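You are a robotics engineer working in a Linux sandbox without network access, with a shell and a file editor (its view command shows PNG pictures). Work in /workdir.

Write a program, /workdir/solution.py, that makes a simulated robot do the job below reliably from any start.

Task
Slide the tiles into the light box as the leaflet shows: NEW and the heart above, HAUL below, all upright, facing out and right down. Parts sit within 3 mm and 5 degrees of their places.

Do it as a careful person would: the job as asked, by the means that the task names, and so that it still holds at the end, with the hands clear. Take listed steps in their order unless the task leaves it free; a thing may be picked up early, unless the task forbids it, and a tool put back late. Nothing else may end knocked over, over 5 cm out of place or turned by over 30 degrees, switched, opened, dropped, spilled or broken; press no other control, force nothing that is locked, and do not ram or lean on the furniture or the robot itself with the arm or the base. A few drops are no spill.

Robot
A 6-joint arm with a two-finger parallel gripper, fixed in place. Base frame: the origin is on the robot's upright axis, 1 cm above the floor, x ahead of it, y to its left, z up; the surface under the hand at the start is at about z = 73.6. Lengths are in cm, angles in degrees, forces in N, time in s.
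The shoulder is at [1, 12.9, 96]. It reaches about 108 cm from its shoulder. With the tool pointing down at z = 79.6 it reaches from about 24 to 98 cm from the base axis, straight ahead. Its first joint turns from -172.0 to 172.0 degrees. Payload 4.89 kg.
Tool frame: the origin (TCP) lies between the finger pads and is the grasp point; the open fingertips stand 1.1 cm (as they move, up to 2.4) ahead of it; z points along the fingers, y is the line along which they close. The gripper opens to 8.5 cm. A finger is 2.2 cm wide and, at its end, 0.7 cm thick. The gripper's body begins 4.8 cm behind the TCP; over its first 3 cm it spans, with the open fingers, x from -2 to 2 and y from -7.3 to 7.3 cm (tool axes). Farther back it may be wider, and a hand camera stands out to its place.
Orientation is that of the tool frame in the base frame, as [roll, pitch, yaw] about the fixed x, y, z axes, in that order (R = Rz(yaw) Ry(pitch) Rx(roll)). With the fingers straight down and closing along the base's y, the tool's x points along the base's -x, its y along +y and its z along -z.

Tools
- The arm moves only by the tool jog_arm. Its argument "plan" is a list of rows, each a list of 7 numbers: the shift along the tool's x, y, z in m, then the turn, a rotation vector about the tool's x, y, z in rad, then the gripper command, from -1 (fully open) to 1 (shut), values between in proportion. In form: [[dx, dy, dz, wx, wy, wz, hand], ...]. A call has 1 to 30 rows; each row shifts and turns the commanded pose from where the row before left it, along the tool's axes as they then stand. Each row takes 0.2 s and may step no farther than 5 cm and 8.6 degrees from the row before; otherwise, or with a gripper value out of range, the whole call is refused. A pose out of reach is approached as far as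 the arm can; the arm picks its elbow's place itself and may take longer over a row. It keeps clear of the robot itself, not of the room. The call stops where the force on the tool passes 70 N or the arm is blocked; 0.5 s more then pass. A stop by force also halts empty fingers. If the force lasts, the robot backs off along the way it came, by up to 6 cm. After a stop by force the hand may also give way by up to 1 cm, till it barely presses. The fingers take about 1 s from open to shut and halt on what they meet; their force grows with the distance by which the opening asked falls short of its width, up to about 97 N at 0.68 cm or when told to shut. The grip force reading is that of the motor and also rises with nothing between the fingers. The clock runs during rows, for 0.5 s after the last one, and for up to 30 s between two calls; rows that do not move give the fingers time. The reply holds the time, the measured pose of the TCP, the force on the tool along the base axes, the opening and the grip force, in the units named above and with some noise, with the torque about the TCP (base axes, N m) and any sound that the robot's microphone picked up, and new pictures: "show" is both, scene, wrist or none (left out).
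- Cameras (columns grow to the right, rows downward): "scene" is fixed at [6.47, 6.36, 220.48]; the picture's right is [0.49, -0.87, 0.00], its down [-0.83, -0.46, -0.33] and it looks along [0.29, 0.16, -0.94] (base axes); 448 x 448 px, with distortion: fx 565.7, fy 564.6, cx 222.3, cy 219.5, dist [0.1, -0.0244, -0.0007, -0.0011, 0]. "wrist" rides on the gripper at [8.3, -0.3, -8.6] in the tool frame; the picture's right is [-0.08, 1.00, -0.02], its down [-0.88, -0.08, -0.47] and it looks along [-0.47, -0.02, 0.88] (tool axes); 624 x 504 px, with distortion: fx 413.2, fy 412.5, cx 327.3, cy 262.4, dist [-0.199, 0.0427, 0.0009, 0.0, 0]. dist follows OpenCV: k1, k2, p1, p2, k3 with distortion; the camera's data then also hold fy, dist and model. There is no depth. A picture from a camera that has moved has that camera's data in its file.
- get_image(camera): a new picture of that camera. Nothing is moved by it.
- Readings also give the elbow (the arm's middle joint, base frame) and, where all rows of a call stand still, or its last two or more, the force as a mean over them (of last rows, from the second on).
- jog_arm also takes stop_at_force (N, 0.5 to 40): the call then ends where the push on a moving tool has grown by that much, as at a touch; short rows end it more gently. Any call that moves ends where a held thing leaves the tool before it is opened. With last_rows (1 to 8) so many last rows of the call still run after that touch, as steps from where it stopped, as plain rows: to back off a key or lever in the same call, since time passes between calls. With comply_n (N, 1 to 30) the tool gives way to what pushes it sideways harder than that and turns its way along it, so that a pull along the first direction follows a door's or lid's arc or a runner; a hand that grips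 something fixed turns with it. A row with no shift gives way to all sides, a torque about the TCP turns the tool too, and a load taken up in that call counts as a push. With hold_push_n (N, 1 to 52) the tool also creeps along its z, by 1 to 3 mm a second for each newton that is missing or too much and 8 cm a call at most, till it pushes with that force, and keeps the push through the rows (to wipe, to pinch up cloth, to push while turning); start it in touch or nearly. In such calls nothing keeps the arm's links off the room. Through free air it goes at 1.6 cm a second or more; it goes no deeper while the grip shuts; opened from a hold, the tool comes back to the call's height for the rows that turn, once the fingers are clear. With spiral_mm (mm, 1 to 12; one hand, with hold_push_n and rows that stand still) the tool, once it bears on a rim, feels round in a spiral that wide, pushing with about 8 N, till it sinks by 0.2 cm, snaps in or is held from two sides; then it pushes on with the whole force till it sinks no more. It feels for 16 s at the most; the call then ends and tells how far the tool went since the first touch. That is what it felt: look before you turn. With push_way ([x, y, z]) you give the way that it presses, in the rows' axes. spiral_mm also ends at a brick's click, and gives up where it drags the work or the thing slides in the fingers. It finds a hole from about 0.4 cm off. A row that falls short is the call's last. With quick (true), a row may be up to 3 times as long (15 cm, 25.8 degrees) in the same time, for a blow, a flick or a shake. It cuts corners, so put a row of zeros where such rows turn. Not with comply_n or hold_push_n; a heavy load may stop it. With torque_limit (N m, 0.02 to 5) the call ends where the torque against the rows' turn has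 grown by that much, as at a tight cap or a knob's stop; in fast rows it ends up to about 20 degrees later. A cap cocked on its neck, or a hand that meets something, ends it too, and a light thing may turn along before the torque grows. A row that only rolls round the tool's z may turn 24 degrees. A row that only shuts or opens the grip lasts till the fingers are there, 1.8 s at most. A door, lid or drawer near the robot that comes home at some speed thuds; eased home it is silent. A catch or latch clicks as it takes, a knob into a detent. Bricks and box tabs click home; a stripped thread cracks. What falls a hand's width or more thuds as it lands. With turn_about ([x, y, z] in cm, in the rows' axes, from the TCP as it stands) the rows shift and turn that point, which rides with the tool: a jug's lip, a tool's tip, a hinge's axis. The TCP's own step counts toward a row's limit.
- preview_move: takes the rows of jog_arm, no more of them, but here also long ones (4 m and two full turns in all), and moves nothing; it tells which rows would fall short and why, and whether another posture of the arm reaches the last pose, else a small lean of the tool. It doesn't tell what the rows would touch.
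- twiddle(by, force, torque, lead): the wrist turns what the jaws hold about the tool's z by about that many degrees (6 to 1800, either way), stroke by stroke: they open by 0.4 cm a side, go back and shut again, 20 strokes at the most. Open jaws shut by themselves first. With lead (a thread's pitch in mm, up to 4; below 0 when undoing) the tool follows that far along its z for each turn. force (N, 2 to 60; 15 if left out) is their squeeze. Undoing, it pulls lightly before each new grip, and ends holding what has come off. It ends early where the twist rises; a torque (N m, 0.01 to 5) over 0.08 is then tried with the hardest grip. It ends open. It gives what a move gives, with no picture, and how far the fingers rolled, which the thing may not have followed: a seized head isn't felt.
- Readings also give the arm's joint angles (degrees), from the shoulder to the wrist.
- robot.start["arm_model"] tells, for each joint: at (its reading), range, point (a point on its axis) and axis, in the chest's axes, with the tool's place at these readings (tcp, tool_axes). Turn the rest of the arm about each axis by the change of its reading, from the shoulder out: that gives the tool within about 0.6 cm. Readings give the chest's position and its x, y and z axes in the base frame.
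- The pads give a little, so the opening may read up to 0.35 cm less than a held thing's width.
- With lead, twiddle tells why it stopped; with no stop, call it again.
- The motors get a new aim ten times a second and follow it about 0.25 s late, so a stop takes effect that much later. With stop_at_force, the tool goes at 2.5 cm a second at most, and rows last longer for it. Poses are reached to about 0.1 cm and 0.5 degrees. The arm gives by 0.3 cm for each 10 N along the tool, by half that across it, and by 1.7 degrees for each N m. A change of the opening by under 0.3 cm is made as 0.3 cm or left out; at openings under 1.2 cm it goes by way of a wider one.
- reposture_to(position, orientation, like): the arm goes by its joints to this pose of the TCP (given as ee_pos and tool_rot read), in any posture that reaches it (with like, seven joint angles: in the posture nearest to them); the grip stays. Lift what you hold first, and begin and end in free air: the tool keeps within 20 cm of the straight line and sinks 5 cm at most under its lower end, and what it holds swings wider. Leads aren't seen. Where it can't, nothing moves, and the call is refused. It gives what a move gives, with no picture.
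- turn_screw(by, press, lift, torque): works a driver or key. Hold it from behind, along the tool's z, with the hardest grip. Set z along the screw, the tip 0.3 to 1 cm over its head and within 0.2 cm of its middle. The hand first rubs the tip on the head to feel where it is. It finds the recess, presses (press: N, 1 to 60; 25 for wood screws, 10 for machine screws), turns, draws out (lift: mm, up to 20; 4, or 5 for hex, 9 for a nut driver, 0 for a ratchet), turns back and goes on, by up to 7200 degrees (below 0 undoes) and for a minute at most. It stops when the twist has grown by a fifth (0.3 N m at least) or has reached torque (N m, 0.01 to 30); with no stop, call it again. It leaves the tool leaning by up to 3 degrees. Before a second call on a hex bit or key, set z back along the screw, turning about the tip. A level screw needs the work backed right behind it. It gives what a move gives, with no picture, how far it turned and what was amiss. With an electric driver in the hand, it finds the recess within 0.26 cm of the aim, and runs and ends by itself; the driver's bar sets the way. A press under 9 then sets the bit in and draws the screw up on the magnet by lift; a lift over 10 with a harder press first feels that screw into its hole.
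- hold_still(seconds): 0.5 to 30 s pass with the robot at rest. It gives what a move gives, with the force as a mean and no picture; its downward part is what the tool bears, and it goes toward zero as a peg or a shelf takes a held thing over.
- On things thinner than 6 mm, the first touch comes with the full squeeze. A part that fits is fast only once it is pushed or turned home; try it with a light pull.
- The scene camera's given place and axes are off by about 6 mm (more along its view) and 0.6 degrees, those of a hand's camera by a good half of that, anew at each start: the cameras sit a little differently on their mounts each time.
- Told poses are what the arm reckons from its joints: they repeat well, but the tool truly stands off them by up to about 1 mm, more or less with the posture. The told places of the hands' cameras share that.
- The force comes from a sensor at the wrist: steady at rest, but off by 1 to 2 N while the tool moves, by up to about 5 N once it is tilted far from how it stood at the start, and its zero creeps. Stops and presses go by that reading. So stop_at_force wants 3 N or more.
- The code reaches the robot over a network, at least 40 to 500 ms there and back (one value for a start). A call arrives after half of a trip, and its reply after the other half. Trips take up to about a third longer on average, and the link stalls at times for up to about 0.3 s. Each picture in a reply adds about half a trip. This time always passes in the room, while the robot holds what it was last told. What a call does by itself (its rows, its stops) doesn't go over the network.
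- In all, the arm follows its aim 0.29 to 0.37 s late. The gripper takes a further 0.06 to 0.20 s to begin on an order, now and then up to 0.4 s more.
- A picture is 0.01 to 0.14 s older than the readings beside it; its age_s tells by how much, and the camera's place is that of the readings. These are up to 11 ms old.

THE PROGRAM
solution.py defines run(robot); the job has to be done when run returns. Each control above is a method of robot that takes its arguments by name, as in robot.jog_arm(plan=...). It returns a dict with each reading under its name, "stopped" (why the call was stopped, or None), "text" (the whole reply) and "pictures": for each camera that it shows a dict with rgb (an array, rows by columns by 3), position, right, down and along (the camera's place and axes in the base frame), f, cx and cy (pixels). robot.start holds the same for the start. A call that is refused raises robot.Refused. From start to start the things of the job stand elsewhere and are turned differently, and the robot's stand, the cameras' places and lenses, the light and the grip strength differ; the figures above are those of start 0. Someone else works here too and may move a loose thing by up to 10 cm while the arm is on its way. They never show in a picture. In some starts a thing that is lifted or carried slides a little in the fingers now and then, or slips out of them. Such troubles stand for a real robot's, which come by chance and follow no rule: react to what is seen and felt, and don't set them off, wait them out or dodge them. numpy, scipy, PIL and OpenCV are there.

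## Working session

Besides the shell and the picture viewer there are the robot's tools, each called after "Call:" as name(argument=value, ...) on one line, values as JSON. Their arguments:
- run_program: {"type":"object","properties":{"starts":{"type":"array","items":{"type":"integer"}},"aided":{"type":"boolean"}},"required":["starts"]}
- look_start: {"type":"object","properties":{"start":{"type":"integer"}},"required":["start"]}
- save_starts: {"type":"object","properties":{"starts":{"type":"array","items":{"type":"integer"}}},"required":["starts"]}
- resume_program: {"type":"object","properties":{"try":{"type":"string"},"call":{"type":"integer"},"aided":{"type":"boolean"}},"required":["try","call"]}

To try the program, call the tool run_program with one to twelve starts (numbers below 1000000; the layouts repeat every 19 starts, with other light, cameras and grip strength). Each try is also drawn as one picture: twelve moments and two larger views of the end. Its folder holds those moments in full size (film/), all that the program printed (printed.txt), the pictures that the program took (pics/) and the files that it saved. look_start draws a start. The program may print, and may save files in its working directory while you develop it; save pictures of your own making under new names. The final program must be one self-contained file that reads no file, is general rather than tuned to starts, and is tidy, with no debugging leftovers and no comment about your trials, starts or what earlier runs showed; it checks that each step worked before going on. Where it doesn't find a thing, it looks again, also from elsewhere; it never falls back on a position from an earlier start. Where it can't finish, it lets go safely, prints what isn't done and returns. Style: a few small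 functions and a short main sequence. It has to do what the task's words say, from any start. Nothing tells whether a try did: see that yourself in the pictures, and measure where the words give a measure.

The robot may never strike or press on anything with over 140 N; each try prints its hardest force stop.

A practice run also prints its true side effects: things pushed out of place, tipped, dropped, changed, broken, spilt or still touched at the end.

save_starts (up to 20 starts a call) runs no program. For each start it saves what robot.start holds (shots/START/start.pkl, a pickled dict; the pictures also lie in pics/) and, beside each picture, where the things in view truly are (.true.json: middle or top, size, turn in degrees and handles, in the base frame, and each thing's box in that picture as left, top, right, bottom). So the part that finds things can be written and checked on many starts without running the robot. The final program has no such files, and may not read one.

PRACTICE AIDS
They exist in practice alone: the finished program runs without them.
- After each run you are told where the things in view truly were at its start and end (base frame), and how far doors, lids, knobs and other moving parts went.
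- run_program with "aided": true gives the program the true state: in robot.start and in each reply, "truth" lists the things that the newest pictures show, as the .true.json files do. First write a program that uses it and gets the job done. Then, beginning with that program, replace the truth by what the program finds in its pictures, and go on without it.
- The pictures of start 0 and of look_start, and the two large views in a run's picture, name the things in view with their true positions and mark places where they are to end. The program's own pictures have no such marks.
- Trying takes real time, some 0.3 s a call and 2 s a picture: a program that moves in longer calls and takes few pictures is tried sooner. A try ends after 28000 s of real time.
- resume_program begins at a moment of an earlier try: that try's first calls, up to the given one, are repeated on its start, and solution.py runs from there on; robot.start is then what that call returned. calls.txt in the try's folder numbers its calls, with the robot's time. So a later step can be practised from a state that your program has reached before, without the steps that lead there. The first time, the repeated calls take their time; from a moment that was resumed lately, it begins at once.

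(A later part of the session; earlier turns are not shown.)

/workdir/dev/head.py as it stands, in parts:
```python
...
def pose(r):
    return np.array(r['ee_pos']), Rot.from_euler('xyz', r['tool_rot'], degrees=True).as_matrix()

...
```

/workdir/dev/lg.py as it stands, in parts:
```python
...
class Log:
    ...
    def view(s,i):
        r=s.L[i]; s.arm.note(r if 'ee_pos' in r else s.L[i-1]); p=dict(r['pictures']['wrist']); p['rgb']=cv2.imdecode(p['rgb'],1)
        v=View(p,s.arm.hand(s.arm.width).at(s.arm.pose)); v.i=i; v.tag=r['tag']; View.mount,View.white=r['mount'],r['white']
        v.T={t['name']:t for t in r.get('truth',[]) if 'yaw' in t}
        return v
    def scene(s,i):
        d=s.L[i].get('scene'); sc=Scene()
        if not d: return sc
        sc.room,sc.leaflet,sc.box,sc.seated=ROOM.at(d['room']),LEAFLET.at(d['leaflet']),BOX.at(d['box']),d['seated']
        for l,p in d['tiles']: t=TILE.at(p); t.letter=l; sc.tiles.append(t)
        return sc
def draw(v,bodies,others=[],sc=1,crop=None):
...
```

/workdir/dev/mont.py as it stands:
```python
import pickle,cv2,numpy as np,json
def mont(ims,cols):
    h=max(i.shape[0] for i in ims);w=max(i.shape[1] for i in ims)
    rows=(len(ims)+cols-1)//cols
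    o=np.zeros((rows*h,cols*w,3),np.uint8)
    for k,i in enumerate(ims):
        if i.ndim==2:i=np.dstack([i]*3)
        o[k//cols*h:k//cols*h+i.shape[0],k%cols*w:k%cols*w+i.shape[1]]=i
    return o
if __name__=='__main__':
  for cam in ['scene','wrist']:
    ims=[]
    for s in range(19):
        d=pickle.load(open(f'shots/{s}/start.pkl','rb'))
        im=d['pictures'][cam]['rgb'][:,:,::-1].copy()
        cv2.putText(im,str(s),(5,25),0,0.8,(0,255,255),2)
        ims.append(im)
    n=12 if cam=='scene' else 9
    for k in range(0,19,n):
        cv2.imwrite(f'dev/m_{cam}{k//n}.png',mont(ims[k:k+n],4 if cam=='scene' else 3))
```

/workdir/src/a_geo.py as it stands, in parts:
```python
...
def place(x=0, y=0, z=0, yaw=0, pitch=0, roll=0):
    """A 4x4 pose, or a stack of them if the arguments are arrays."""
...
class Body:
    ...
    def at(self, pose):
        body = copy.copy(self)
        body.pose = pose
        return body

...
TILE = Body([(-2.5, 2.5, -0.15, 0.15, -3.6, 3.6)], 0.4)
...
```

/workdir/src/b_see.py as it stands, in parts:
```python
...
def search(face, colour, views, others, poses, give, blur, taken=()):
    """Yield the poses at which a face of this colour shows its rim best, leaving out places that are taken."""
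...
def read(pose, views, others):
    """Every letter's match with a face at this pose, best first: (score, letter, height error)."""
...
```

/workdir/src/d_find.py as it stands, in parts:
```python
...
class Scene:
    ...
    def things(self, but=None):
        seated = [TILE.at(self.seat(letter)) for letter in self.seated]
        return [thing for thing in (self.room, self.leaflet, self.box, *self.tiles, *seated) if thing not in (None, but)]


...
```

Call:
run_program(starts=[2001,2002,2003,2004,2005,2006,2007,2008,2009,2010], aided=true)

```text
start 2001: the program ran to its end; ended at 2006 s after 777 calls; force stops 0; side effects: none; picture: runs/013_start2001/film.png
truly, at the start (base frame, cm): light box middle [53.2, 39.1, 83.3], turned -49.0 degrees; letter n tile middle [89.0, 8.0, 79.6], turned 135.0 degrees; letter e tile middle [31.2, 54.2, 79.6], turned -52.0 degrees; letter w tile middle [80.6, 13.4, 79.6], turned -49.0 degrees; heart tile middle [44.4, 56.1, 79.6], turned 135.0 degrees; letter h tile middle [27.2, 61.5, 79.6], turned -45.0 degrees; letter a tile middle [90.5, 20.8, 79.6], turned -45.0 degrees; letter u tile middle [33.2, 67.5, 79.6], turned -45.0 degrees; letter l tile middle [103.1, 8.0, 79.6], turned 135.0 degrees; white carton front bottom flap middle [42.3, 50.4, 148.8], turned to 0.0 degrees (shut 90.0, open 0.0); white carton left bottom flap middle [42.0, 51.2, 149.5], turned to 0.0 degrees (shut 90.0, open 0.0)
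truly, at the end (base frame, cm): light box middle [53.2, 39.1, 83.3], turned -49.0 degrees; letter n tile middle [48.3, 46.1, 89.0], turned -49.0 degrees; letter e tile middle [52.0, 41.9, 89.0], turned -49.0 degrees; letter w tile middle [55.9, 37.6, 89.0], turned -49.0 degrees; heart tile middle [59.6, 33.2, 89.0], turned -49.0 degrees; letter h tile middle [64.8, 9.5, 75.3], turned 132.0 degrees; letter a tile middle [48.3, 38.6, 81.8], turned -49.0 degrees; letter u tile middle [52.1, 34.2, 81.8], turned -49.0 degrees; letter l tile middle [55.9, 30.0, 81.8], turned -49.0 degrees; pink backdrop board middle [66.6, 40.0, 76.3], turned -45.0 degrees; letter o tile middle [38.8, 61.8, 79.6], turned -45.0 degrees; title sign leaflet middle [50.7, 66.5, 89.3], turned -45.0 degrees
truly, parts that move: white carton front bottom flap turns from 90 (shut) to 0 (open) degrees: 0 at the start, 0 to 0 on the way, 0 at the end; white carton left bottom flap turns from 90 (shut) to 0 (open) degrees: 0 at the start, 0 to 0 on the way, 0 at the end; white carton left wall turns from 90 (shut) to 0 (open) degrees: 2 at the start, 2 to 2 on the way, 2 at the end
E: the tile is not in the fingers; trying again.
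E: the tile is not where it was; trying again.
W: the tile is not in the fingers; trying again.
heart: the tile is not in the fingers; trying again.
H: the tile is not in the fingers; trying again.
H: the tile is not where it was; trying again.
H: the tile is not where it was; trying again.
FAIL H could not be fitted
A: the tile is not in the fingers; trying again.
Not done: H
t 2005.4 calls 778 cpu 344 MB 379 ['N', 'E', 'W', 'heart', 'A', 'U', 'L']

start 2002: the program ran to its end; ended at 3755 s after 1387 calls; force stops 0; side effects: tile u on the floor; tile u was dropped, not set down; picture: runs/013_start2002/film.png
truly, at the start (base frame, cm): light box middle [57.5, 34.0, 82.1], turned -47.0 degrees; letter n tile middle [31.7, 60.2, 78.4], turned -50.0 degrees; letter e tile middle [89.3, 12.1, 78.4], turned 140.0 degrees; letter w tile middle [36.8, 54.0, 78.4], turned -51.0 degrees; heart tile middle [88.7, 1.6, 78.4], turned 130.0 degrees; letter h tile middle [101.5, 1.8, 78.4], turned -50.0 degrees; letter a tile middle [48.4, 53.3, 78.4], turned -50.0 degrees; letter u tile middle [38.2, 65.6, 78.4], turned 130.0 degrees; letter l tile middle [83.6, 7.8, 78.4], turned -50.0 degrees
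truly, at the end (base frame, cm): light box middle [57.5, 34.0, 82.1], turned -47.0 degrees; letter n tile middle [52.5, 41.0, 87.8], turned -47.0 degrees; letter e tile middle [56.3, 36.8, 87.8], turned -47.0 degrees; letter w tile middle [60.2, 32.6, 87.8], turned -47.0 degrees; heart tile middle [64.1, 28.3, 87.8], turned -47.0 degrees; letter h tile middle [48.8, 37.6, 80.6], turned -47.0 degrees; letter a tile middle [58.4, -5.9, 74.1], turned -77.0 degrees; letter l tile middle [61.0, 2.8, 77.5], turned 10.0 degrees; pink backdrop board middle [69.1, 35.4, 75.1], turned -50.0 degrees; title sign leaflet middle [55.6, 63.1, 88.1], turned -50.0 degrees; letter o tile middle [43.3, 59.5, 78.4], turned -50.0 degrees
N: the tile is not in the fingers; trying again.
heart: the tile is not in the fingers; trying again.
heart: the tile is not where it was; trying again.
H: the tile is not in the fingers; trying again.
H: the tile is not in the fingers; trying again.
H: the tile is not in the fingers; trying again.
A: the tile is not in the fingers; trying again.
A: the tile is not in the fingers; trying again.
FAIL the tile A is not in sight
U: the tile is not in the fingers; trying again.
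U: the tile is not in the fingers; trying again.
U: the tile is not in the fingers; trying again.
U: the way is not free; trying again.
U: the tile is not in the fingers; trying again.
FAIL the tile U is not in sight
L: the tile is not in the fingers; trying again.
solution.py:886: UserWarning: Gimbal lock detected. Setting third angle to zero since it is not possible to uniquely determine all angles.
  t0 = _time.process_time(); r = f(*a, **k); _p(name, fmt(r, *a), '[%.0fs]' % (_time.process_time() - t0)); return r
solution.py:888: UserWarning: Gimbal lock detected. Setting third angle to zero since it is not possible to uniquely determine all angles.
  _tl = lambda sc: ' '.join('%s(%.1f,%.1f,%.1f)' % (t.letter, *_f(t.pose)[:3]) for t in sc.tiles)
solution.py:716: UserWarning: Gimbal lock detected. Setting third angle to zero since it is not possible to uniquely determine all angles.
  width, tool, to_slot = next(plans(arm, scene, tile), (None, None, None))
L: the tile is not in the fingers; trying again.
FAIL L could not be fitted
Not done: A, U, L
t 3754.9 calls 1388 cpu 1078 MB 545 ['N', 'E', 'W', 'heart', 'H']

start 2003: the program ran to its end; ended at 1481 s after 608 calls; force stops 0; side effects: tile l is still touched; picture: runs/013_start2003/film.png
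truly, at the start (base frame, cm): light box middle [35.5, 43.3, 82.6], turned -52.0 degrees; letter n tile middle [73.6, 16.7, 78.9], turned 139.0 degrees; letter e tile middle [13.7, 72.0, 78.9], turned 139.0 degrees; letter w tile middle [25.7, 61.5, 78.9], turned -41.0 degrees; heart tile middle [12.7, 57.9, 78.9], turned 119.0 degrees; letter h tile middle [74.2, 29.5, 78.9], turned 139.0 degrees; letter a tile middle [65.4, 20.6, 78.9], turned 131.0 degrees; letter u tile middle [8.1, 65.6, 78.9], turned -41.0 degrees; letter l tile middle [86.2, 19.0, 78.9], turned 139.0 degrees; letter o tile middle [19.7, 66.7, 78.9], turned -41.0 degrees; title sign leaflet middle [31.2, 72.3, 88.5], turned -41.0 degrees; white carton front bottom flap middle [24.2, 55.5, 148.0], turned to 0.0 degrees (shut 90.0, open 0.0); white carton left bottom flap middle [23.9, 56.4, 148.8], turned to 0.0 degrees (shut 90.0, open 0.0)
truly, at the end (base frame, cm): light box middle [35.5, 43.3, 82.6], turned -52.0 degrees; letter n tile middle [31.0, 50.6, 88.3], turned -52.0 degrees; letter e tile middle [34.5, 46.1, 88.3], turned -53.0 degrees; heart tile middle [41.5, 37.1, 88.3], turned -52.0 degrees; letter h tile middle [27.1, 47.6, 81.1], turned -52.0 degrees; letter a tile middle [30.5, 43.1, 81.1], turned -52.0 degrees; letter u tile middle [8.4, 65.0, 78.9], turned -41.0 degrees; letter l tile middle [86.2, 19.0, 81.9], turned 139.0 degrees; letter t tile middle [79.6, 11.4, 78.9], turned -41.0 degrees; carton leaflet middle [75.6, 9.4, 54.1], turned -131.0 degrees
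truly, parts that move: white carton front bottom flap turns from 90 (shut) to 0 (open) degrees: 0 at the start, 0 to 0 on the way, 0 at the end; white carton left bottom flap turns from 90 (shut) to 0 (open) degrees: 0 at the start, 0 to 0 on the way, 0 at the end; white carton right bottom flap turns from 90 (shut) to 0 (open) degrees: -0 at the start, -0 to -0 on the way, -0 at the end; white carton back bottom flap turns from 90 (shut) to 0 (open) degrees: 0 at the start, 0 to 0 on the way, 0 at the end; white carton left wall turns from 90 (shut) to 0 (open) degrees: 2 at the start, 2 to 2 on the way, 2 at the end; top sink unit drawer slides from 0 (shut) to 475 (open) mm: 0 at the start, 0 to 0 on the way, 0 at the end
E: the tile is not in the fingers; trying again.
W: the tile is not in the fingers; trying again.
FAIL the tile W is not in sight
heart: the tile is not in the fingers; trying again.
H: the tile is not in the fingers; trying again.
U: the tile is not in the fingers; trying again.
U: the tile is out of reach; trying again.
U: the tile is out of reach; trying again.
U: the tile is out of reach; trying again.
U: the tile is out of reach; trying again.
U: the tile is out of reach; trying again.
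U: the tile is out of reach; trying again.
U: the tile is out of reach; trying again.
U: the tile is out of reach; trying again.
U: the tile is out of reach; trying again.
FAIL U could not be fitted
L: the way is not free; trying again.
L: there is no room to put the tile down; trying again.
L: there is no room to put the tile down; trying again.
L: there is no room to put the tile down; trying again.
L: there is no room to put the tile down; trying again.
L: there is no room to put the tile down; trying again.
L: there is no room to put the tile down; trying again.
L: there is no room to put the tile down; trying again.
L: there is no room to put the tile down; trying again.
L: there is no room to put the tile down; trying again.
FAIL L could not be fitted
Not done: N, E, W, heart, H, A, U, L
t 1480.9 calls 609 cpu 822 MB 402 ['N', 'E', 'heart', 'H', 'A']

start 2004: the program ran to its end; ended at 1909 s after 797 calls; force stops 0; side effects: tile heart was dropped, not set down; picture: runs/013_start2004/film.png
truly, at the start (base frame, cm): light box middle [47.7, 37.3, 83.0], turned -46.0 degrees; letter n tile middle [95.0, 6.4, 79.3], turned 126.0 degrees; letter e tile middle [30.4, 68.6, 79.3], turned 130.0 degrees; letter w tile middle [81.0, 4.7, 79.3], turned 130.0 degrees; heart tile middle [40.7, 56.3, 79.3], turned 130.0 degrees; letter h tile middle [75.9, 10.8, 79.3], turned 130.0 degrees; letter a tile middle [29.0, 57.0, 79.3], turned 130.0 degrees; letter u tile middle [23.9, 63.2, 79.3], turned 130.0 degrees; letter l tile middle [81.5, 16.0, 79.3], turned 129.0 degrees; letter o tile middle [35.5, 62.5, 79.3], turned -50.0 degrees
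truly, at the end (base frame, cm): light box middle [47.7, 37.3, 83.0], turned -46.0 degrees; letter n tile middle [42.5, 44.3, 88.7], turned -46.0 degrees; letter e tile middle [46.5, 40.0, 88.7], turned -46.0 degrees; letter w tile middle [50.4, 36.0, 88.7], turned -46.0 degrees; heart tile middle [41.4, 59.9, 77.9], turned -140.0 degrees; letter h tile middle [39.0, 40.8, 81.5], turned -46.0 degrees; letter a tile middle [42.9, 36.6, 81.5], turned -46.0 degrees; letter u tile middle [46.8, 32.5, 81.5], turned -46.0 degrees; letter l tile middle [50.8, 28.3, 81.5], turned -46.0 degrees; letter o tile middle [35.5, 62.4, 79.3], turned -50.0 degrees; pink backdrop board middle [61.4, 38.4, 75.9], turned -50.0 degrees; title sign leaflet middle [47.8, 66.1, 88.9], turned -50.0 degrees
W: the tile is not in the fingers; trying again.
heart: the tile is not in the fingers; trying again.
FAIL the tile heart is not in sight
A: the tile is not in the fingers; trying again.
solution.py:886: UserWarning: Gimbal lock detected. Setting third angle to zero since it is not possible to uniquely determine all angles.
  t0 = _time.process_time(); r = f(*a, **k); _p(name, fmt(r, *a), '[%.0fs]' % (_time.process_time() - t0)); return r
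solution.py:888: UserWarning: Gimbal lock detected. Setting third angle to zero since it is not possible to uniquely determine all angles.
  _tl = lambda sc: ' '.join('%s(%.1f,%.1f,%.1f)' % (t.letter, *_f(t.pose)[:3]) for t in sc.tiles)
solution.py:716: UserWarning: Gimbal lock detected. Setting third angle to zero since it is not possible to uniquely determine all angles.
  width, tool, to_slot = next(plans(arm, scene, tile), (None, None, None))
U: the tile is not in the fingers; trying again.
L: the tile is not in the fingers; trying again.
Not done: heart
t 1909.3 calls 798 cpu 476 MB 469 ['N', 'E', 'W', 'H', 'A', 'U', 'L']

start 2005: the program ran to its end; ended at 2251 s after 962 calls; force stops 0; side effects: none; picture: runs/013_start2005/film.png
truly, at the start (base frame, cm): light box middle [55.0, 46.1, 82.1], turned -37.0 degrees; letter n tile middle [43.1, 60.6, 78.4], turned -46.0 degrees; letter e tile middle [85.2, 21.5, 78.4], turned 137.0 degrees; letter w tile middle [27.3, 67.3, 78.4], turned 137.0 degrees; heart tile middle [31.6, 59.8, 78.4], turned 118.0 degrees; letter h tile middle [90.2, 27.0, 78.4], turned 141.0 degrees; letter a tile middle [33.1, 73.5, 78.4], turned 137.0 degrees; letter u tile middle [91.0, 16.0, 78.4], turned -43.0 degrees; letter l tile middle [102.6, 16.1, 78.4], turned 143.0 degrees
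truly, at the end (base frame, cm): light box middle [55.0, 46.1, 82.1], turned -37.0 degrees; letter n tile middle [48.8, 52.2, 87.8], turned -37.0 degrees; letter e tile middle [53.3, 48.7, 87.8], turned -37.0 degrees; letter w tile middle [32.4, 62.4, 77.3], turned -163.0 degrees; heart tile middle [62.4, 41.7, 87.8], turned -37.0 degrees; letter h tile middle [45.8, 48.1, 80.6], turned -37.0 degrees; letter a tile middle [50.3, 44.6, 80.6], turned -37.0 degrees; letter u tile middle [54.9, 41.2, 80.6], turned -37.0 degrees; letter l tile middle [59.4, 37.7, 80.6], turned -37.0 degrees; pink backdrop board middle [67.5, 47.2, 75.0], turned -43.0 degrees; letter o tile middle [38.9, 68.0, 78.4], turned -43.0 degrees; title sign leaflet middle [50.7, 73.1, 88.1], turned -43.0 degrees
truly, parts that move: white carton right bottom flap turns from 90 (shut) to 0 (open) degrees: -0 at the start, -0 to -0 on the way, -0 at the end; white carton back bottom flap turns from 90 (shut) to 0 (open) degrees: 0 at the start, 0 to 0 on the way, 0 at the end; white carton front bottom flap turns from 90 (shut) to 0 (open) degrees: 0 at the start, 0 to 0 on the way, 0 at the end; white carton left bottom flap turns from 90 (shut) to 0 (open) degrees: 0 at the start, 0 to 0 on the way, 0 at the end; top sink unit drawer slides from 0 (shut) to 475 (open) mm: 0 at the start, 0 to 0 on the way, 0 at the end; white carton left wall turns from 90 (shut) to 0 (open) degrees: 2 at the start, 2 to 2 on the way, 2 at the end
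N: the tile is not in the fingers; trying again.
E: the tile is not in the fingers; trying again.
E: the tile is not in the fingers; trying again.
W: the tile is not in the fingers; trying again.
W: the tile is out of reach; trying again.
W: the tile is out of reach; trying again.
W: the tile is out of reach; trying again.
W: the tile is out of reach; trying again.
W: the tile is out of reach; trying again.
W: the tile is out of reach; trying again.
W: the tile is out of reach; trying again.
W: the tile is out of reach; trying again.
W: the tile is out of reach; trying again.
FAIL W could not be fitted
heart: the tile is not in the fingers; trying again.
A: the tile is not in the fingers; trying again.
Not done: W
t 2250.5 calls 963 cpu 585 MB 633 ['N', 'E', 'heart', 'H', 'A', 'U', 'L']

start 2006: the program ran to its end; ended at 2384 s after 1109 calls; force stops 1, the hardest at 70 N; side effects: none; picture: runs/013_start2006/film.png
truly, at the start (base frame, cm): light box middle [56.2, 35.6, 83.2], turned -52.0 degrees; letter n tile middle [36.9, 65.7, 79.5], turned 132.0 degrees; letter e tile middle [83.7, 7.4, 79.5], turned -65.0 degrees; letter w tile middle [92.1, 16.5, 79.5], turned -48.0 degrees; heart tile middle [46.6, 52.4, 79.5], turned 134.0 degrees; letter h tile middle [88.5, 3.2, 79.5], turned -47.0 degrees; letter a tile middle [36.0, 54.0, 79.5], turned 132.0 degrees; letter u tile middle [30.6, 60.0, 79.5], turned 132.0 degrees; letter l tile middle [101.3, 3.4, 79.5], turned -41.0 degrees
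truly, at the end (base frame, cm): light box middle [56.2, 35.6, 83.2], turned -52.0 degrees; letter n tile middle [51.6, 43.0, 88.9], turned -52.0 degrees; letter e tile middle [55.2, 38.4, 88.9], turned -52.0 degrees; letter w tile middle [65.1, 6.9, 75.1], turned -46.0 degrees; heart tile middle [62.3, 29.4, 88.9], turned -52.0 degrees; letter h tile middle [47.8, 39.8, 81.7], turned -52.0 degrees; letter a tile middle [51.3, 35.4, 81.7], turned -52.0 degrees; letter u tile middle [54.8, 30.8, 81.7], turned -52.0 degrees; letter l tile middle [58.3, 26.4, 81.7], turned -52.0 degrees; pink backdrop board middle [69.1, 36.8, 76.1], turned -48.0 degrees; letter o tile middle [42.3, 59.7, 79.5], turned -48.0 degrees; title sign leaflet middle [54.4, 63.9, 89.1], turned -48.0 degrees
N: the tile is not in the fingers; trying again.
E: the tile is not in the fingers; trying again.
W: the tile is not in the fingers; trying again.
W: the tile is not where it was; trying again.
W: the tile is out of reach; trying again.
W: the tile is out of reach; trying again.
FAIL W could not be fitted
heart: the tile is not in the fingers; trying again.
heart: the tile is not in the fingers; trying again.
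heart: the tile is not in the fingers; trying again.
heart: the tile is not in the fingers; trying again.
H: the tile is not in the fingers; trying again.
U: the tile is not in the fingers; trying again.
U: the tile is not where it was; trying again.
U: the tile is not where it was; trying again.
U: the tile is not where it was; trying again.
Not done: W
t 2383.6 calls 1110 cpu 506 MB 490 ['N', 'E', 'heart', 'H', 'A', 'U', 'L']

start 2007: the program ran to its end; ended at 2384 s after 1074 calls; force stops 0; side effects: none; picture: runs/013_start2007/film.png
truly, at the start (base frame, cm): light box middle [42.3, 38.5, 82.7], turned -38.0 degrees; letter n tile middle [17.4, 66.7, 79.0], turned -41.0 degrees; letter e tile middle [27.9, 54.7, 79.0], turned 134.0 degrees; letter w tile middle [77.9, 22.6, 79.0], turned -43.0 degrees; heart tile middle [17.9, 55.1, 79.0], turned 139.0 degrees; letter h tile middle [11.9, 60.3, 79.0], turned 139.0 degrees; letter a tile middle [77.8, 11.9, 79.0], turned -41.0 degrees; letter u tile middle [90.4, 14.3, 79.0], turned -41.0 degrees; letter l tile middle [71.7, 17.2, 79.0], turned 139.0 degrees; letter t tile middle [83.8, 6.7, 79.0], turned -41.0 degrees
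truly, at the end (base frame, cm): light box middle [42.4, 38.5, 82.7], turned -38.0 degrees; letter n tile middle [36.3, 44.5, 88.4], turned -38.0 degrees; letter e tile middle [40.8, 41.1, 88.4], turned -38.0 degrees; letter w tile middle [45.3, 37.6, 88.4], turned -38.0 degrees; heart tile middle [49.9, 34.1, 88.4], turned -38.0 degrees; letter h tile middle [33.2, 40.6, 81.2], turned -38.0 degrees; letter a tile middle [62.5, -2.0, 78.1], turned -41.0 degrees; letter u tile middle [42.2, 33.6, 81.2], turned -38.0 degrees; letter l tile middle [46.8, 30.1, 81.2], turned -38.0 degrees; pink backdrop board middle [53.0, 42.1, 75.6], turned -41.0 degrees; title sign leaflet middle [35.0, 67.2, 88.6], turned -41.0 degrees
truly, parts that move: white carton right bottom flap turns from 90 (shut) to 0 (open) degrees: -0 at the start, -0 to -0 on the way, -0 at the end; white carton back bottom flap turns from 90 (shut) to 0 (open) degrees: 0 at the start, 0 to 0 on the way, 0 at the end; white carton front bottom flap turns from 90 (shut) to 0 (open) degrees: 0 at the start, 0 to 0 on the way, 0 at the end; white carton left bottom flap turns from 90 (shut) to 0 (open) degrees: 0 at the start, 0 to 0 on the way, 0 at the end
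N: the tile is not in the fingers; trying again.
heart: the tile is not in the fingers; trying again.
H: the tile is not in the fingers; trying again.
A: the tile is not in the fingers; trying again.
solution.py:886: UserWarning: Gimbal lock detected. Setting third angle to zero since it is not possible to uniquely determine all angles.
  t0 = _time.process_time(); r = f(*a, **k); _p(name, fmt(r, *a), '[%.0fs]' % (_time.process_time() - t0)); return r
solution.py:888: UserWarning: Gimbal lock detected. Setting third angle to zero since it is not possible to uniquely determine all angles.
  _tl = lambda sc: ' '.join('%s(%.1f,%.1f,%.1f)' % (t.letter, *_f(t.pose)[:3]) for t in sc.tiles)
solution.py:716: UserWarning: Gimbal lock detected. Setting third angle to zero since it is not possible to uniquely determine all angles.
  width, tool, to_slot = next(plans(arm, scene, tile), (None, None, None))
A: the tile is not in the fingers; trying again.
A: the tile is not where it was; trying again.
FAIL A could not be fitted
L: the tile is not in the fingers; trying again.
Not done: A
t 2384.2 calls 1075 cpu 549 MB 532 ['N', 'E', 'W', 'heart', 'H', 'U', 'L']

start 2008: the program ran to its end; ended at 1268 s after 584 calls; force stops 0; side effects: none; picture: runs/013_start2008/film.png
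truly, at the start (base frame, cm): light box middle [50.4, 34.3, 82.2], turned -48.0 degrees; letter n tile middle [77.8, 8.5, 78.5], turned -48.0 degrees; letter e tile middle [24.0, 59.0, 78.5], turned 132.0 degrees; letter w tile middle [28.1, 50.9, 78.5], turned 133.0 degrees; heart tile middle [84.2, 4.5, 78.5], turned 134.0 degrees; letter h tile middle [95.9, 3.2, 78.5], turned 132.0 degrees; letter a tile middle [29.1, 63.2, 78.5], turned 135.0 degrees; letter u tile middle [41.0, 52.7, 78.5], turned 132.0 degrees; letter l tile middle [85.3, 15.2, 78.5], turned -48.0 degrees; pink backdrop board middle [62.3, 35.6, 75.2], turned -48.0 degrees; title sign leaflet middle [47.7, 62.8, 88.2], turned -48.0 degrees; letter o tile middle [35.6, 58.7, 78.5], turned -48.0 degrees
truly, at the end (base frame, cm): light box middle [50.3, 34.4, 82.2], turned -48.0 degrees; letter n tile middle [45.4, 41.5, 87.9], turned -48.0 degrees; letter e tile middle [49.2, 37.2, 87.9], turned -48.0 degrees; letter w tile middle [52.9, 33.0, 87.9], turned -48.0 degrees; heart tile middle [56.8, 28.7, 87.9], turned -48.0 degrees; letter h tile middle [97.0, -5.6, 75.1], turned -136.0 degrees; letter a tile middle [29.1, 63.2, 78.5], turned 135.0 degrees; letter u tile middle [41.0, 52.7, 78.5], turned 132.0 degrees; letter l tile middle [85.2, 15.2, 78.5], turned -48.0 degrees; letter t tile middle [88.5, -3.4, 78.5], turned -48.0 degrees
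ng again.
heart: the tile is not in the fingers; trying again.
H: the tile is not in the fingers; trying again.
H: there is no room to put the tile down; trying again.
H: there is no room to put the tile down; trying again.
H: there is no room to put the tile down; trying again.
H: there is no room to put the tile down; trying again.
H: there is no room to put the tile down; trying again.
H: there is no room to put the tile down; trying again.
H: there is no room to put the tile down; trying again.
H: there is no room to put the tile down; trying again.
H: there is no room to put the tile down; trying again.
FAIL H could not be fitted
A: there is no room to put the tile down; trying again.
A: there is no room to put the tile down; trying again.
A: there is no room to put the tile down; trying again.
A: there is no room to put the tile down; trying again.
A: there is no room to put the tile down; trying again.
A: there is no room to put the tile down; trying again.
A: there is no room to put the tile down; trying again.
A: there is no room to put the tile down; trying again.
A: there is no room to put the tile down; trying again.
A: there is no room to put the tile down; trying again.
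FAIL A could not be fitted
U: there is no room to put the tile down; trying again.
U: there is no room to put the tile down; trying again.
U: there is no room to put the tile down; trying again.
U: there is no room to put the tile down; trying again.
U: there is no room to put the tile down; trying again.
U: there is no room to put the tile down; trying again.
U: there is no room to put the tile down; trying again.
U: there is no room to put the tile down; trying again.
U: there is no room to put the tile down; trying again.
U: there is no room to put the tile down; trying again.
FAIL U could not be fitted
L: there is no room to put the tile down; trying again.
L: there is no room to put the tile down; trying again.
L: there is no room to put the tile down; trying again.
L: there is no room to put the tile down; trying again.
L: there is no room to put the tile down; trying again.
L: there is no room to put the tile down; trying again.
L: there is no room to put the tile down; trying again.
L: there is no room to put the tile down; trying again.
L: there is no room to put the tile down; trying again.
L: there is no room to put the tile down; trying again.
FAIL L could not be fitted
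Not done: N, E, W, heart, H, A, U, L
t 1268.2 calls 585 cpu 620 MB 376 ['N', 'E', 'W', 'heart']

start 2009: the program ran to its end; ended at 2040 s after 797 calls; force stops 1, the hardest at 70 N; side effects: tile w was dropped, not set down; picture: runs/013_start2009/film.png
truly, at the start (base frame, cm): light box middle [52.7, 27.2, 82.3], turned -48.0 degrees; letter n tile middle [100.2, -2.3, 78.6], turned 133.0 degrees; letter e tile middle [87.5, -3.2, 78.6], turned -47.0 degrees; letter w tile middle [33.6, 58.0, 78.6], turned -47.0 degrees; heart tile middle [27.3, 52.2, 78.6], turned -47.0 degrees; letter h tile middle [32.8, 46.3, 78.6], turned -47.0 degrees; letter a tile middle [82.0, 2.7, 78.6], turned 133.0 degrees; letter u tile middle [42.7, 45.4, 78.6], turned 128.0 degrees; letter l tile middle [88.9, 6.7, 78.6], turned 124.0 degrees
truly, at the end (base frame, cm): light box middle [52.7, 27.2, 82.3], turned -48.0 degrees; letter n tile middle [59.9, -3.6, 77.7], turned -47.0 degrees; letter e tile middle [51.5, 30.0, 88.0], turned -48.0 degrees; letter w tile middle [43.2, 38.9, 76.0], turned -49.0 degrees; heart tile middle [59.1, 21.5, 88.0], turned -48.0 degrees; letter h tile middle [30.9, 37.4, 74.7], turned -28.0 degrees; letter a tile middle [47.8, 26.6, 80.8], turned -48.0 degrees; letter u tile middle [41.4, 44.3, 76.0], turned 133.0 degrees; letter l tile middle [55.4, 18.2, 80.8], turned -48.0 degrees; pink backdrop board middle [66.1, 29.5, 75.2], turned -47.0 degrees; title sign leaflet middle [51.0, 56.5, 88.2], turned -47.0 degrees; letter o tile middle [39.0, 52.1, 78.6], turned -47.0 degrees
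N: the tile is not where it was; trying again.
N: the tile is not where it was; trying again.
N: the tile is not where it was; trying again.
N: the tile is not where it was; trying again.
N: the tile is not where it was; trying again.
N: the tile is not where it was; trying again.
N: the tile is not where it was; trying again.
N: the tile is not where it was; trying again.
N: the tile is not where it was; trying again.
FAIL N could not be fitted
E: the tile is not in the fingers; trying again.
W: the tile is not in the fingers; trying again.
W: the tile is out of reach; trying again.
W: the tile is out of reach; trying again.
W: the tile is out of reach; trying again.
W: the tile is out of reach; trying again.
W: the tile is out of reach; trying again.
W: the tile is out of reach; trying again.
W: the tile is out of reach; trying again.
W: the tile is out of reach; trying again.
W: the tile is out of reach; trying again.
FAIL W could not be fitted
heart: the tile is not in the fingers; trying again.
H: the tile is not in the fingers; trying again.
H: the tile is out of reach; trying again.
H: the tile is out of reach; trying again.
H: the tile is out of reach; trying again.
H: the tile is out of reach; trying again.
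H: the tile is out of reach; trying again.
H: the tile is out of reach; trying again.
H: the tile is out of reach; trying again.
H: the tile is out of reach; trying again.
H: the tile is out of reach; trying again.
FAIL H could not be fitted
U: the tile is not in the fingers; trying again.
U: the tile is out of reach; trying again.
U: the tile is out of reach; trying again.
U: the tile is out of reach; trying again.
U: the tile is out of reach; trying again.
U: the tile is out of reach; trying again.
U: the tile is out of reach; trying again.
U: the tile is out of reach; trying again.
U: the tile is out of reach; trying again.
U: the tile is out of reach; trying again.
FAIL U could not be fitted
Not done: N, W, H, U
t 2040.1 calls 798 cpu 716 MB 778 ['E', 'heart', 'A', 'L']

start 2010: the program ran to its end; ended at 1797 s after 742 calls; force stops 0; side effects: tile h was dropped, not set down; picture: runs/013_start2010/film.png
truly, at the start (base frame, cm): light box middle [49.6, 32.5, 83.6], turned -49.0 degrees; letter n tile middle [23.6, 65.8, 80.0], turned -39.0 degrees; letter e tile middle [36.1, 55.8, 80.0], turned 141.0 degrees; letter w tile middle [79.5, 18.1, 80.0], turned 141.0 degrees; heart tile middle [18.3, 59.2, 80.0], turned 141.0 degrees; letter h tile middle [24.5, 54.2, 80.0], turned -39.0 degrees; letter a tile middle [83.6, 24.5, 80.0], turned -20.0 degrees; letter u tile middle [98.3, 15.8, 80.0], turned -39.0 degrees; letter l tile middle [84.4, 11.1, 80.0], turned 134.0 degrees
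truly, at the end (base frame, cm): light box middle [49.6, 32.5, 83.6], turned -50.0 degrees; letter n tile middle [44.9, 39.6, 89.4], turned -49.0 degrees; letter e tile middle [48.6, 35.3, 89.3], turned -50.0 degrees; letter w tile middle [52.2, 30.9, 89.3], turned -50.0 degrees; heart tile middle [56.0, 26.5, 89.2], turned -50.0 degrees; letter h tile middle [42.5, 36.7, 84.8], turned -93.0 degrees; letter a tile middle [44.7, 32.1, 82.1], turned -50.0 degrees; letter u tile middle [48.4, 27.7, 82.1], turned -50.0 degrees; letter l tile middle [52.1, 23.3, 82.0], turned -49.0 degrees; pink backdrop board middle [59.9, 42.3, 76.6], turned -39.0 degrees; title sign leaflet middle [41.1, 66.8, 89.7], turned -39.0 degrees; letter o tile middle [29.8, 60.8, 80.0], turned -39.0 degrees
truly, parts that move: white carton front bottom flap turns from 90 (shut) to 0 (open) degrees: 0 at the start, 0 to 0 on the way, 0 at the end; white carton left bottom flap turns from 90 (shut) to 0 (open) degrees: 0 at the start, 0 to 0 on the way, 0 at the end
W: the tile is not in the fingers; trying again.
H: the tile is not in the fingers; trying again.
FAIL the tile H is not in sight
A: the tile is not in the fingers; trying again.
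U: the tile is not in the fingers; trying again.
U: the tile is not where it was; trying again.
L: the tile is not in the fingers; trying again.
Not done: H
t 1797.1 calls 743 cpu 449 MB 362 ['N', 'E', 'W', 'heart', 'A', 'U', 'L']
```

```bash
cd /workdir && cat > dev/tr.py <<'E'
"""python3 tr.py run letter [maxlines]: compact story of one tile"""
import sys,re
run,L=sys.argv[1:3]; n=int(sys.argv[3]) if sys.argv[3:] else 40; cur=None; out=[]; last=None
num=lambda s:' '.join('%.1f'%float(x) for x in re.findall(r'-?\d+\.\d*',s))
for l in open('/workdir/runs/%s/trace.txt'%run):
    w=l.split()
    if len(w)<3: continue
    if w[2]=='choose': cur=w[3].strip("(',")
    if cur!=L: continue
    s=None
    if w[2]=='plan': a=re.findall(r'\[(.*?)\]',l); s='plan %s [%s] %s z[%s]'%(w[3],num(a[0]),re.search(r'(True|False) \S+',l)[0],num(a[1]))
    elif w[2] in('SETBACK','FAIL','INJECT','insert'): s=' '.join(w[2:9])
    elif w[2]=='inhand': s='inhand '+num(l.split('inhand')[1])
    elif w[2]=='PIC':
        m=re.search(r' %s\[(.*?)\] (y\S+ t\S+)'%L.lower(),l); t=m and 'true '+num(m[1])+' '+m[2]
        if t and t!=last and 'in_hand' not in l: s=last=t
    elif 'passed' in l or 'blocked' in l: s=l.strip()[:150]
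    if s and (not out or s!=out[-1][1]): out.append((w[1],s))
print(run,L,' | '.join('%s %s'%o for o in out[:n]))
E
python3 dev/tr.py 013_start2001 H; python3 dev/tr.py 013_start2009 N 8; grep -A1 'PIC pick/picture' runs/013_start2009/trace.txt | grep measure | sed -n 2,4p | cut -c1-170;  python3 dev/tr.py 013_start2006 W 36
```

```text
013_start2001 H 308 plan H [-43.0 -12.9 3.7 0.0 0.0 0.0] True 0.3 z[0.0 0.0 -1.0] | 317 INJECT | 320 SETBACK the tile is not in the | 322 true -31.4 -19.3 -0.1 y-136 t90 | 338 plan H [-31.5 -19.2 -0.1 -90.0 -9.7 89.9] False 7.2 z[-0.6 0.8 -0.0] | 350 inhand 0.9 19.9 -27.0 1.5 -90.1 -0.7 0.3 | 357 true 19.9 -27.0 -0.6 y135 t90 | 361 plan H [19.9 -26.9 -0.6 -90.0 0.0 0.1] False 5 z[0.0 0.8 -0.6] | 365 SETBACK the tile is not where it | 372 plan H [19.9 -26.9 -0.6 -90.0 0.0 0.1] False 5 z[0.0 0.8 -0.6] | 384 inhand 0.8 19.9 -26.9 5.2 3.2 0.4 0.8 | 391 true 20.2 -23.1 -0.6 y134 t90 | 407 plan H [20.1 -23.0 -0.6 -90.0 0.0 -0.9] False 5 z[0.0 0.8 -0.6] | 411 SETBACK the tile is not where it | 418 plan H [20.1 -23.1 -0.7 -90.0 0.0 -0.9] False 5 z[0.0 0.8 -0.6] | 430 inhand 0.8 19.9 -26.8 5.2 3.5 -0.0 0.7 | 437 true 20.1 -23.1 -0.6 y134 t90 | 453 plan H [20.0 -23.1 -0.7 -90.0 0.0 -0.6] False 5 z[0.0 0.8 -0.6] | 465 inhand 0.6 20.0 -27.0 5.2 0.5 0.7 0.8 | 473 true 20.1 -31.1 -0.6 y135 t90 | 489 plan None [20.0 -31.0 -0.6 90.0 -0.0 -0.1] False 5 z[0.0 -0.8 -0.6] | 501 inhand 0.7 20.1 -26.9 5.8 -1.3 -4.9 1.2 | 508 true 19.8 -31.3 -0.6 y134 t90 | 530 plan None [19.7 -31.1 -0.7 90.0 -0.0 -1.0] False 5 z[0.0 -0.8 -0.6] | 542 inhand 0.8 20.0 -27.1 5.1 -0.5 -1.2 0.2 | 549 true 20.1 -22.8 -0.6 y135 t90 | 571 plan H [20.0 -22.8 -0.6 -90.0 0.0 0.1] False 5 z[0.0 0.8 -0.6] | 583 inhand 0.6 19.9 -27.4 6.3 1.7 5.2 1.9 | 588 FAIL H could not be fitted
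013_start2009 N 50 plan N [46.5 3.5 3.6 0.0 0.0 179.9] False 0.3 z[-0.3 0.0 -0.9] | 68 true 20.1 -27.1 2.7 y-47 t2 | 72 plan N [20.0 -27.1 2.6 0.0 0.0 -0.5] True 0.3 z[0.0 0.0 -1.0] | 76 SETBACK the tile is not where it | 82 plan N [20.0 -27.1 2.7 0.0 0.0 -0.6] True 0.3 z[-0.0 0.0 -1.0] | 86 SETBACK the tile is not where it | 92 plan N [20.0 -27.1 2.6 0.0 0.0 -0.8] False 0.3 z[-0.3 0.0 -0.9] | 96 SETBACK the tile is not where it
 225.7   76 measure (False, 'N', array([ 20.03, -27.08,   2.64,   0.  ,   0.  ,  -0.49]), [0.7, 0.72, 0.45]) [0s]
 245.6   86 measure (False, 'N', array([ 20.03, -27.09,   2.66,   0.  ,   0.  ,  -0.61]), [0.72, 0.68, 0.7, 0.21]) [0s]
 266.6   96 measure (False, 'N', array([ 20.02, -27.05,   2.63,   0.  ,   0.  ,  -0.8 ]), [0.69, 0.68, 0.7, 0.17]) [0s]
013_start2006 W 143 plan W [30.4 3.5 3.7 0.0 0.0 -0.4] True 0.3 z[0.0 0.0 -1.0] | 152 INJECT | 155 SETBACK the tile is not in the | 157 true 29.8 -1.0 1.1 y-51 t102 | 174 plan None [29.7 -1.0 1.0 100.2 0.0 -3.7] False 5 z[0.0 -1.0 -0.0] | 186 inhand 0.9 19.9 -26.9 1.7 91.2 0.9 -0.1 | 193 true 20.0 -26.9 -0.6 y-48 t90 | 200 plan None [20.0 -26.9 -0.6 90.0 0.0 -0.2] False 5 z[0.0 -0.8 -0.6] | 212 inhand 0.7 19.7 -26.3 8.1 -6.4 -6.7 1.9 | 219 true 20.0 -23.5 -0.6 y-48 t90 | 241 plan W [20.0 -23.4 -0.6 -90.0 0.0 0.1] False 5 z[0.0 0.8 -0.6] | 253 inhand 0.8 20.0 -26.9 5.0 0.1 -0.2 0.3 | 261 true 20.1 -23.0 -0.6 y-48 t90 | 277 plan W [20.0 -22.9 -0.6 -90.0 0.0 -0.2] False 5 z[0.0 0.8 -0.6] | 289 inhand 0.6 19.6 -27.9 8.1 4.4 -7.7 -2.3 | 297 true 20.2 -30.9 -0.6 y-48 t90 | 313 plan None [20.1 -30.8 -0.6 90.0 0.0 -0.0] False 5 z[0.0 -0.8 -0.6] | 325 inhand 0.8 20.0 -27.2 4.9 -0.4 -0.8 0.3 | 332 true 20.1 -23.0 -0.6 y-48 t90 | 354 plan W [20.1 -23.0 -0.6 -90.0 -0.0 0.0] False 5 z[0.0 0.8 -0.6] | 366 inhand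 0.6 19.9 -27.3 6.4 2.1 -5.5 -1.2 | 381 plan W [19.5 -26.9 3.6 -6.1 0.0 1.3] True 0.3 z[0.0 0.0 -1.0] | 385 SETBACK the tile is not where it | 466 SETBACK the tile is out of reach | 478 FAIL W could not be fitted
```

```bash
cd /workdir && cat > dev/c5.py <<'E'
import sys; sys.path[:0]=['/workdir/dev']
from lg import *
ims=[]
G=Log('013_start2009')
for i in (68,71,75,85):
    v=G.view(i); S=G.scene(75); t=[t for t in S.tiles if t.letter=='N'][0]; ims.append(draw(v,[t],S.things(),1.5,(t.pose[:3,3],230)))
print(v.T['letter n tile'])
for run in sorted(glob.glob('/workdir/runs/013*')):
    run=os.path.basename(run); G=Log(run); tr=open('/workdir/runs/%s/trace.txt'%run).read(); o=[]
    for m in re.finditer(r'(\d+) inhand (\S+) \[(.*)\]',tr):
        i=int(m[1])-1; v=G.view(i); S=G.scene(i); a=np.array(m[3].split(),float); P=S.room.pose@place(*a[:3],*a[:2:-1])
        if abs(a[3])>30: continue
        n,T=min(((n,t) for n,t in v.T.items() if 'tile' in n),key=lambda t:norm(t[1]['centre']-P[:3,3]))
        nx=[t['tilt'] for j in G.pics if j>i for t in G.L[j]['truth'] if t['name']==n][:1]
        o.append('L%d%s s%s m%.1f/%.0f t%d>%s'%(round(np.degrees(np.arccos(-G.arm.pose[2,2]))),'+-'[int(G.arm.pose[2,0]<0)],m[2],a[3],a[4],T['tilt'],nx))
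        if (run[-1],i) in (('1',383),('1',464),('6',211),('6',252)): ims.append(draw(v,[TILE.at(P)],[],1,(P[:3,3],345)))
    print(run[-4:],' | '.join(o))
cv2.imwrite('/workdir/dev/a.png',mont(ims,4))
E
python3 dev/c5.py; awk '$2>=245 && $2<=258' runs/013_start2006/trace.txt | cut -c1-150
```

```text
{'name': 'letter n tile', 'centre': [59.9, -3.6, 77.7], 'size': [5.0, 0.3, 7.2], 'yaw': -47.0, 'tilt': 2, 'foot_top_z': [74.1, 81.3]}
2001 L55- s0.82 m2.0/1 t0>[2] | L55- s0.8 m3.2/0 t180>[90] | L55- s0.82 m3.5/-0 t180>[90] | L55+ s0.63 m0.5/1 t179>[90] | L55+ s0.68 m-1.3/-5 t178>[90] | L55+ s0.83 m-0.5/-1 t179>[90] | L55+ s0.58 m1.7/5 t179>[90] | L55- s0.87 m0.6/-0 t1>[0]
2002 L55+ s0.86 m0.2/-0 t1>[0] | L55+ s0.84 m-0.1/0 t1>[90] | L55+ s0.84 m-0.2/-0 t0>[90] | L55+ s0.53 m6.9/10 t3>[90] | L55+ s0.84 m0.5/-0 t1>[0] | L55- s0.8 m3.4/1 t1>[90] | L55- s0.85 m4.9/-1 t1>[90] | L55- s0.87 m5.7/-0 t0>[90] | L55- s0.87 m2.0/0 t0>[90] | L55- s0.83 m4.4/0 t0>[90] | L55- s0.8 m4.6/0 t0>[90] | L55+ s0.84 m0.6/1 t1>[0]
2003 L55+ s0.85 m-0.2/1 t1>[0]
2004 L55+ s0.87 m0.2/0 t0>[90] | L55+ s0.88 m-0.1/0 t1>[90] | L55+ s0.86 m0.1/1 t1>[1] | L55+ s0.84 m-0.2/-1 t0>[0]
2005 L55+ s0.66 m-4.0/-2 t1>[90] | L55+ s0.81 m-0.6/-0 t1>[90] | L55+ s0.74 m0.2/0 t0>[90] | L55+ s0.86 m-0.4/-1 t1>[2] | L55+ s0.39 m9.2/-7 t2>[90] | L55+ s0.35 m10.1/-7 t1>[0]
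2006 L55+ s0.68 m-6.4/-7 t2>[90] | L55+ s0.84 m0.1/-0 t1>[90] | L55+ s0.63 m4.4/-8 t1>[90] | L55+ s0.84 m-0.4/-1 t1>[90] | L55+ s0.64 m2.1/-6 t1>[0] | L55+ s0.44 m9.9/1 t1>[0] | L55+ s0.87 m0.9/0 t1>[0] | L55+ s0.59 m-4.0/-4 t2>[2] | L55+ s0.85 m-0.0/-0 t0>[90] | L55+ s0.88 m-0.1/-1 t1>[0]
2007 L55+ s0.57 m-1.8/4 t0>[1] | L55- s0.81 m1.3/-0 t0>[0] | L55+ s0.82 m0.3/0 t0>[90] | L55- s0.79 m0.9/-0 t0>[90] | L55+ s0.86 m-0.2/0 t1>[90] | L55+ s0.87 m-0.2/0 t0>[90] | L55- s0.83 m0.9/-0 t0>[2] | L55+ s0.84 m0.5/-0 t0>[90] | L55+ s0.58 m-1.3/4 t1>[90] | L55+ s0.61 m1.6/-3 t0>[0]
2008 L55+ s0.86 m0.2/-1 t1>[90] | L55+ s0.85 m-0.0/-0 t0>[90] | L55+ s0.85 m0.0/-0 t0>[90] | L55+ s0.84 m0.0/-0 t0>[90] | L55+ s0.86 m0.0/1 t1>[1] | L55+ s0.86 m0.0/-0 t0>[90] | L55+ s0.86 m0.0/-0 t0>[0]
2009 L55+ s0.81 m0.5/1 t1>[0] | L55+ s0.83 m-0.3/0 t1>[0]
2010 L55+ s0.82 m-0.2/0 t0>[90] | L55+ s0.86 m0.0/0 t0>[0] | L55+ s0.83 m0.3/0 t0>[1]
 550.1  245 measure (True, 'W', array([ 20.02, -23.53,  -0.57, -90.  ,  -0.  ,  -0.03]), [0.89, 0.89, 0.8, 0.8]) [0s]
 552.0  245       pick/go 3 [68.79, 9.49, 79.9] [179.9, 35.0, 41.8] [1.7, 2.4, -1.6] 6.32   
 553.2  246       pick/trim/go 2 [68.82, 9.56, 79.81] [179.9, 35.0, 41.8] [1.7, 2.5, -1.8] 6.32   
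 556.7  247       pick/go 13 [67.32, 8.23, 77.04] [-179.9, 35.0, 41.8] [1.6, 3.1, 1.1] 6.32   
 559.1  248       pick/jaws/go 2 [67.4, 8.3, 77.26] [-179.9, 34.7, 42.1] [0.9, 4.7, 5.8] 5.0   
 560.9  249       pick/go 5 [67.29, 8.18, 79.96] [-179.9, 34.7, 42.1] [1.2, 2.2, -2.5] 5.0   
 567.1  250       put_down 26 [60.83, 2.33, 84.21] [179.7, -55.1, 42.3] [-1.4, -3.2, 2.4] 5.0   
 568.3  251       put_down/measure_in_hand/picture/go 2 [60.83, 2.34, 84.21] [179.7, -55.0, 42.2] [-1.5, -3.2, 2.6] 5.0   
 568.3  252       PIC put_down/measure_in_hand/picture
 568.3  253 inhand 0.84 [ 20.03 -26.85   4.99   0.09  -0.23   0.34]
 569.9  253       put_down/go 2 [60.82, 2.34, 83.56] [179.8, -55.0, 42.2] [-1.9, -3.3, 2.5] 5.0   
 571.1  254       put_down/trim/go 2 [60.82, 2.35, 83.56] [179.8, -55.0, 42.2] [-1.8, -2.9, 2.6] 5.0   
 574.6  255       put_down/go 20 [60.84, 2.34, 81.85] [179.8, -55.1, 42.2] [-1.6, -3.2, 3.4] 5.0 stopped in row 14: the force on the tool changed b  
 576.2  256       put_down/let_go/jaws/go 2 [60.84, 2.34, 81.85] [179.8, -55.0, 42.2] [-1.5, -3.0, 3.0] 6.32   
 578.0  257       put_down/let_go/go 5 [57.1, -0.92, 87.29] [179.8, -55.1, 42.2] [-0.9, -3.1, 2.2] 6.32   
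 578.0  258 choose ('W', 'W') [0s]
 585.7  258       locate/look_round/look 30 [59.32, -1.74, 92.72] [-173.6, 2.3, -140.1] [0.1, -0.4, 0.2] 8.52   
```

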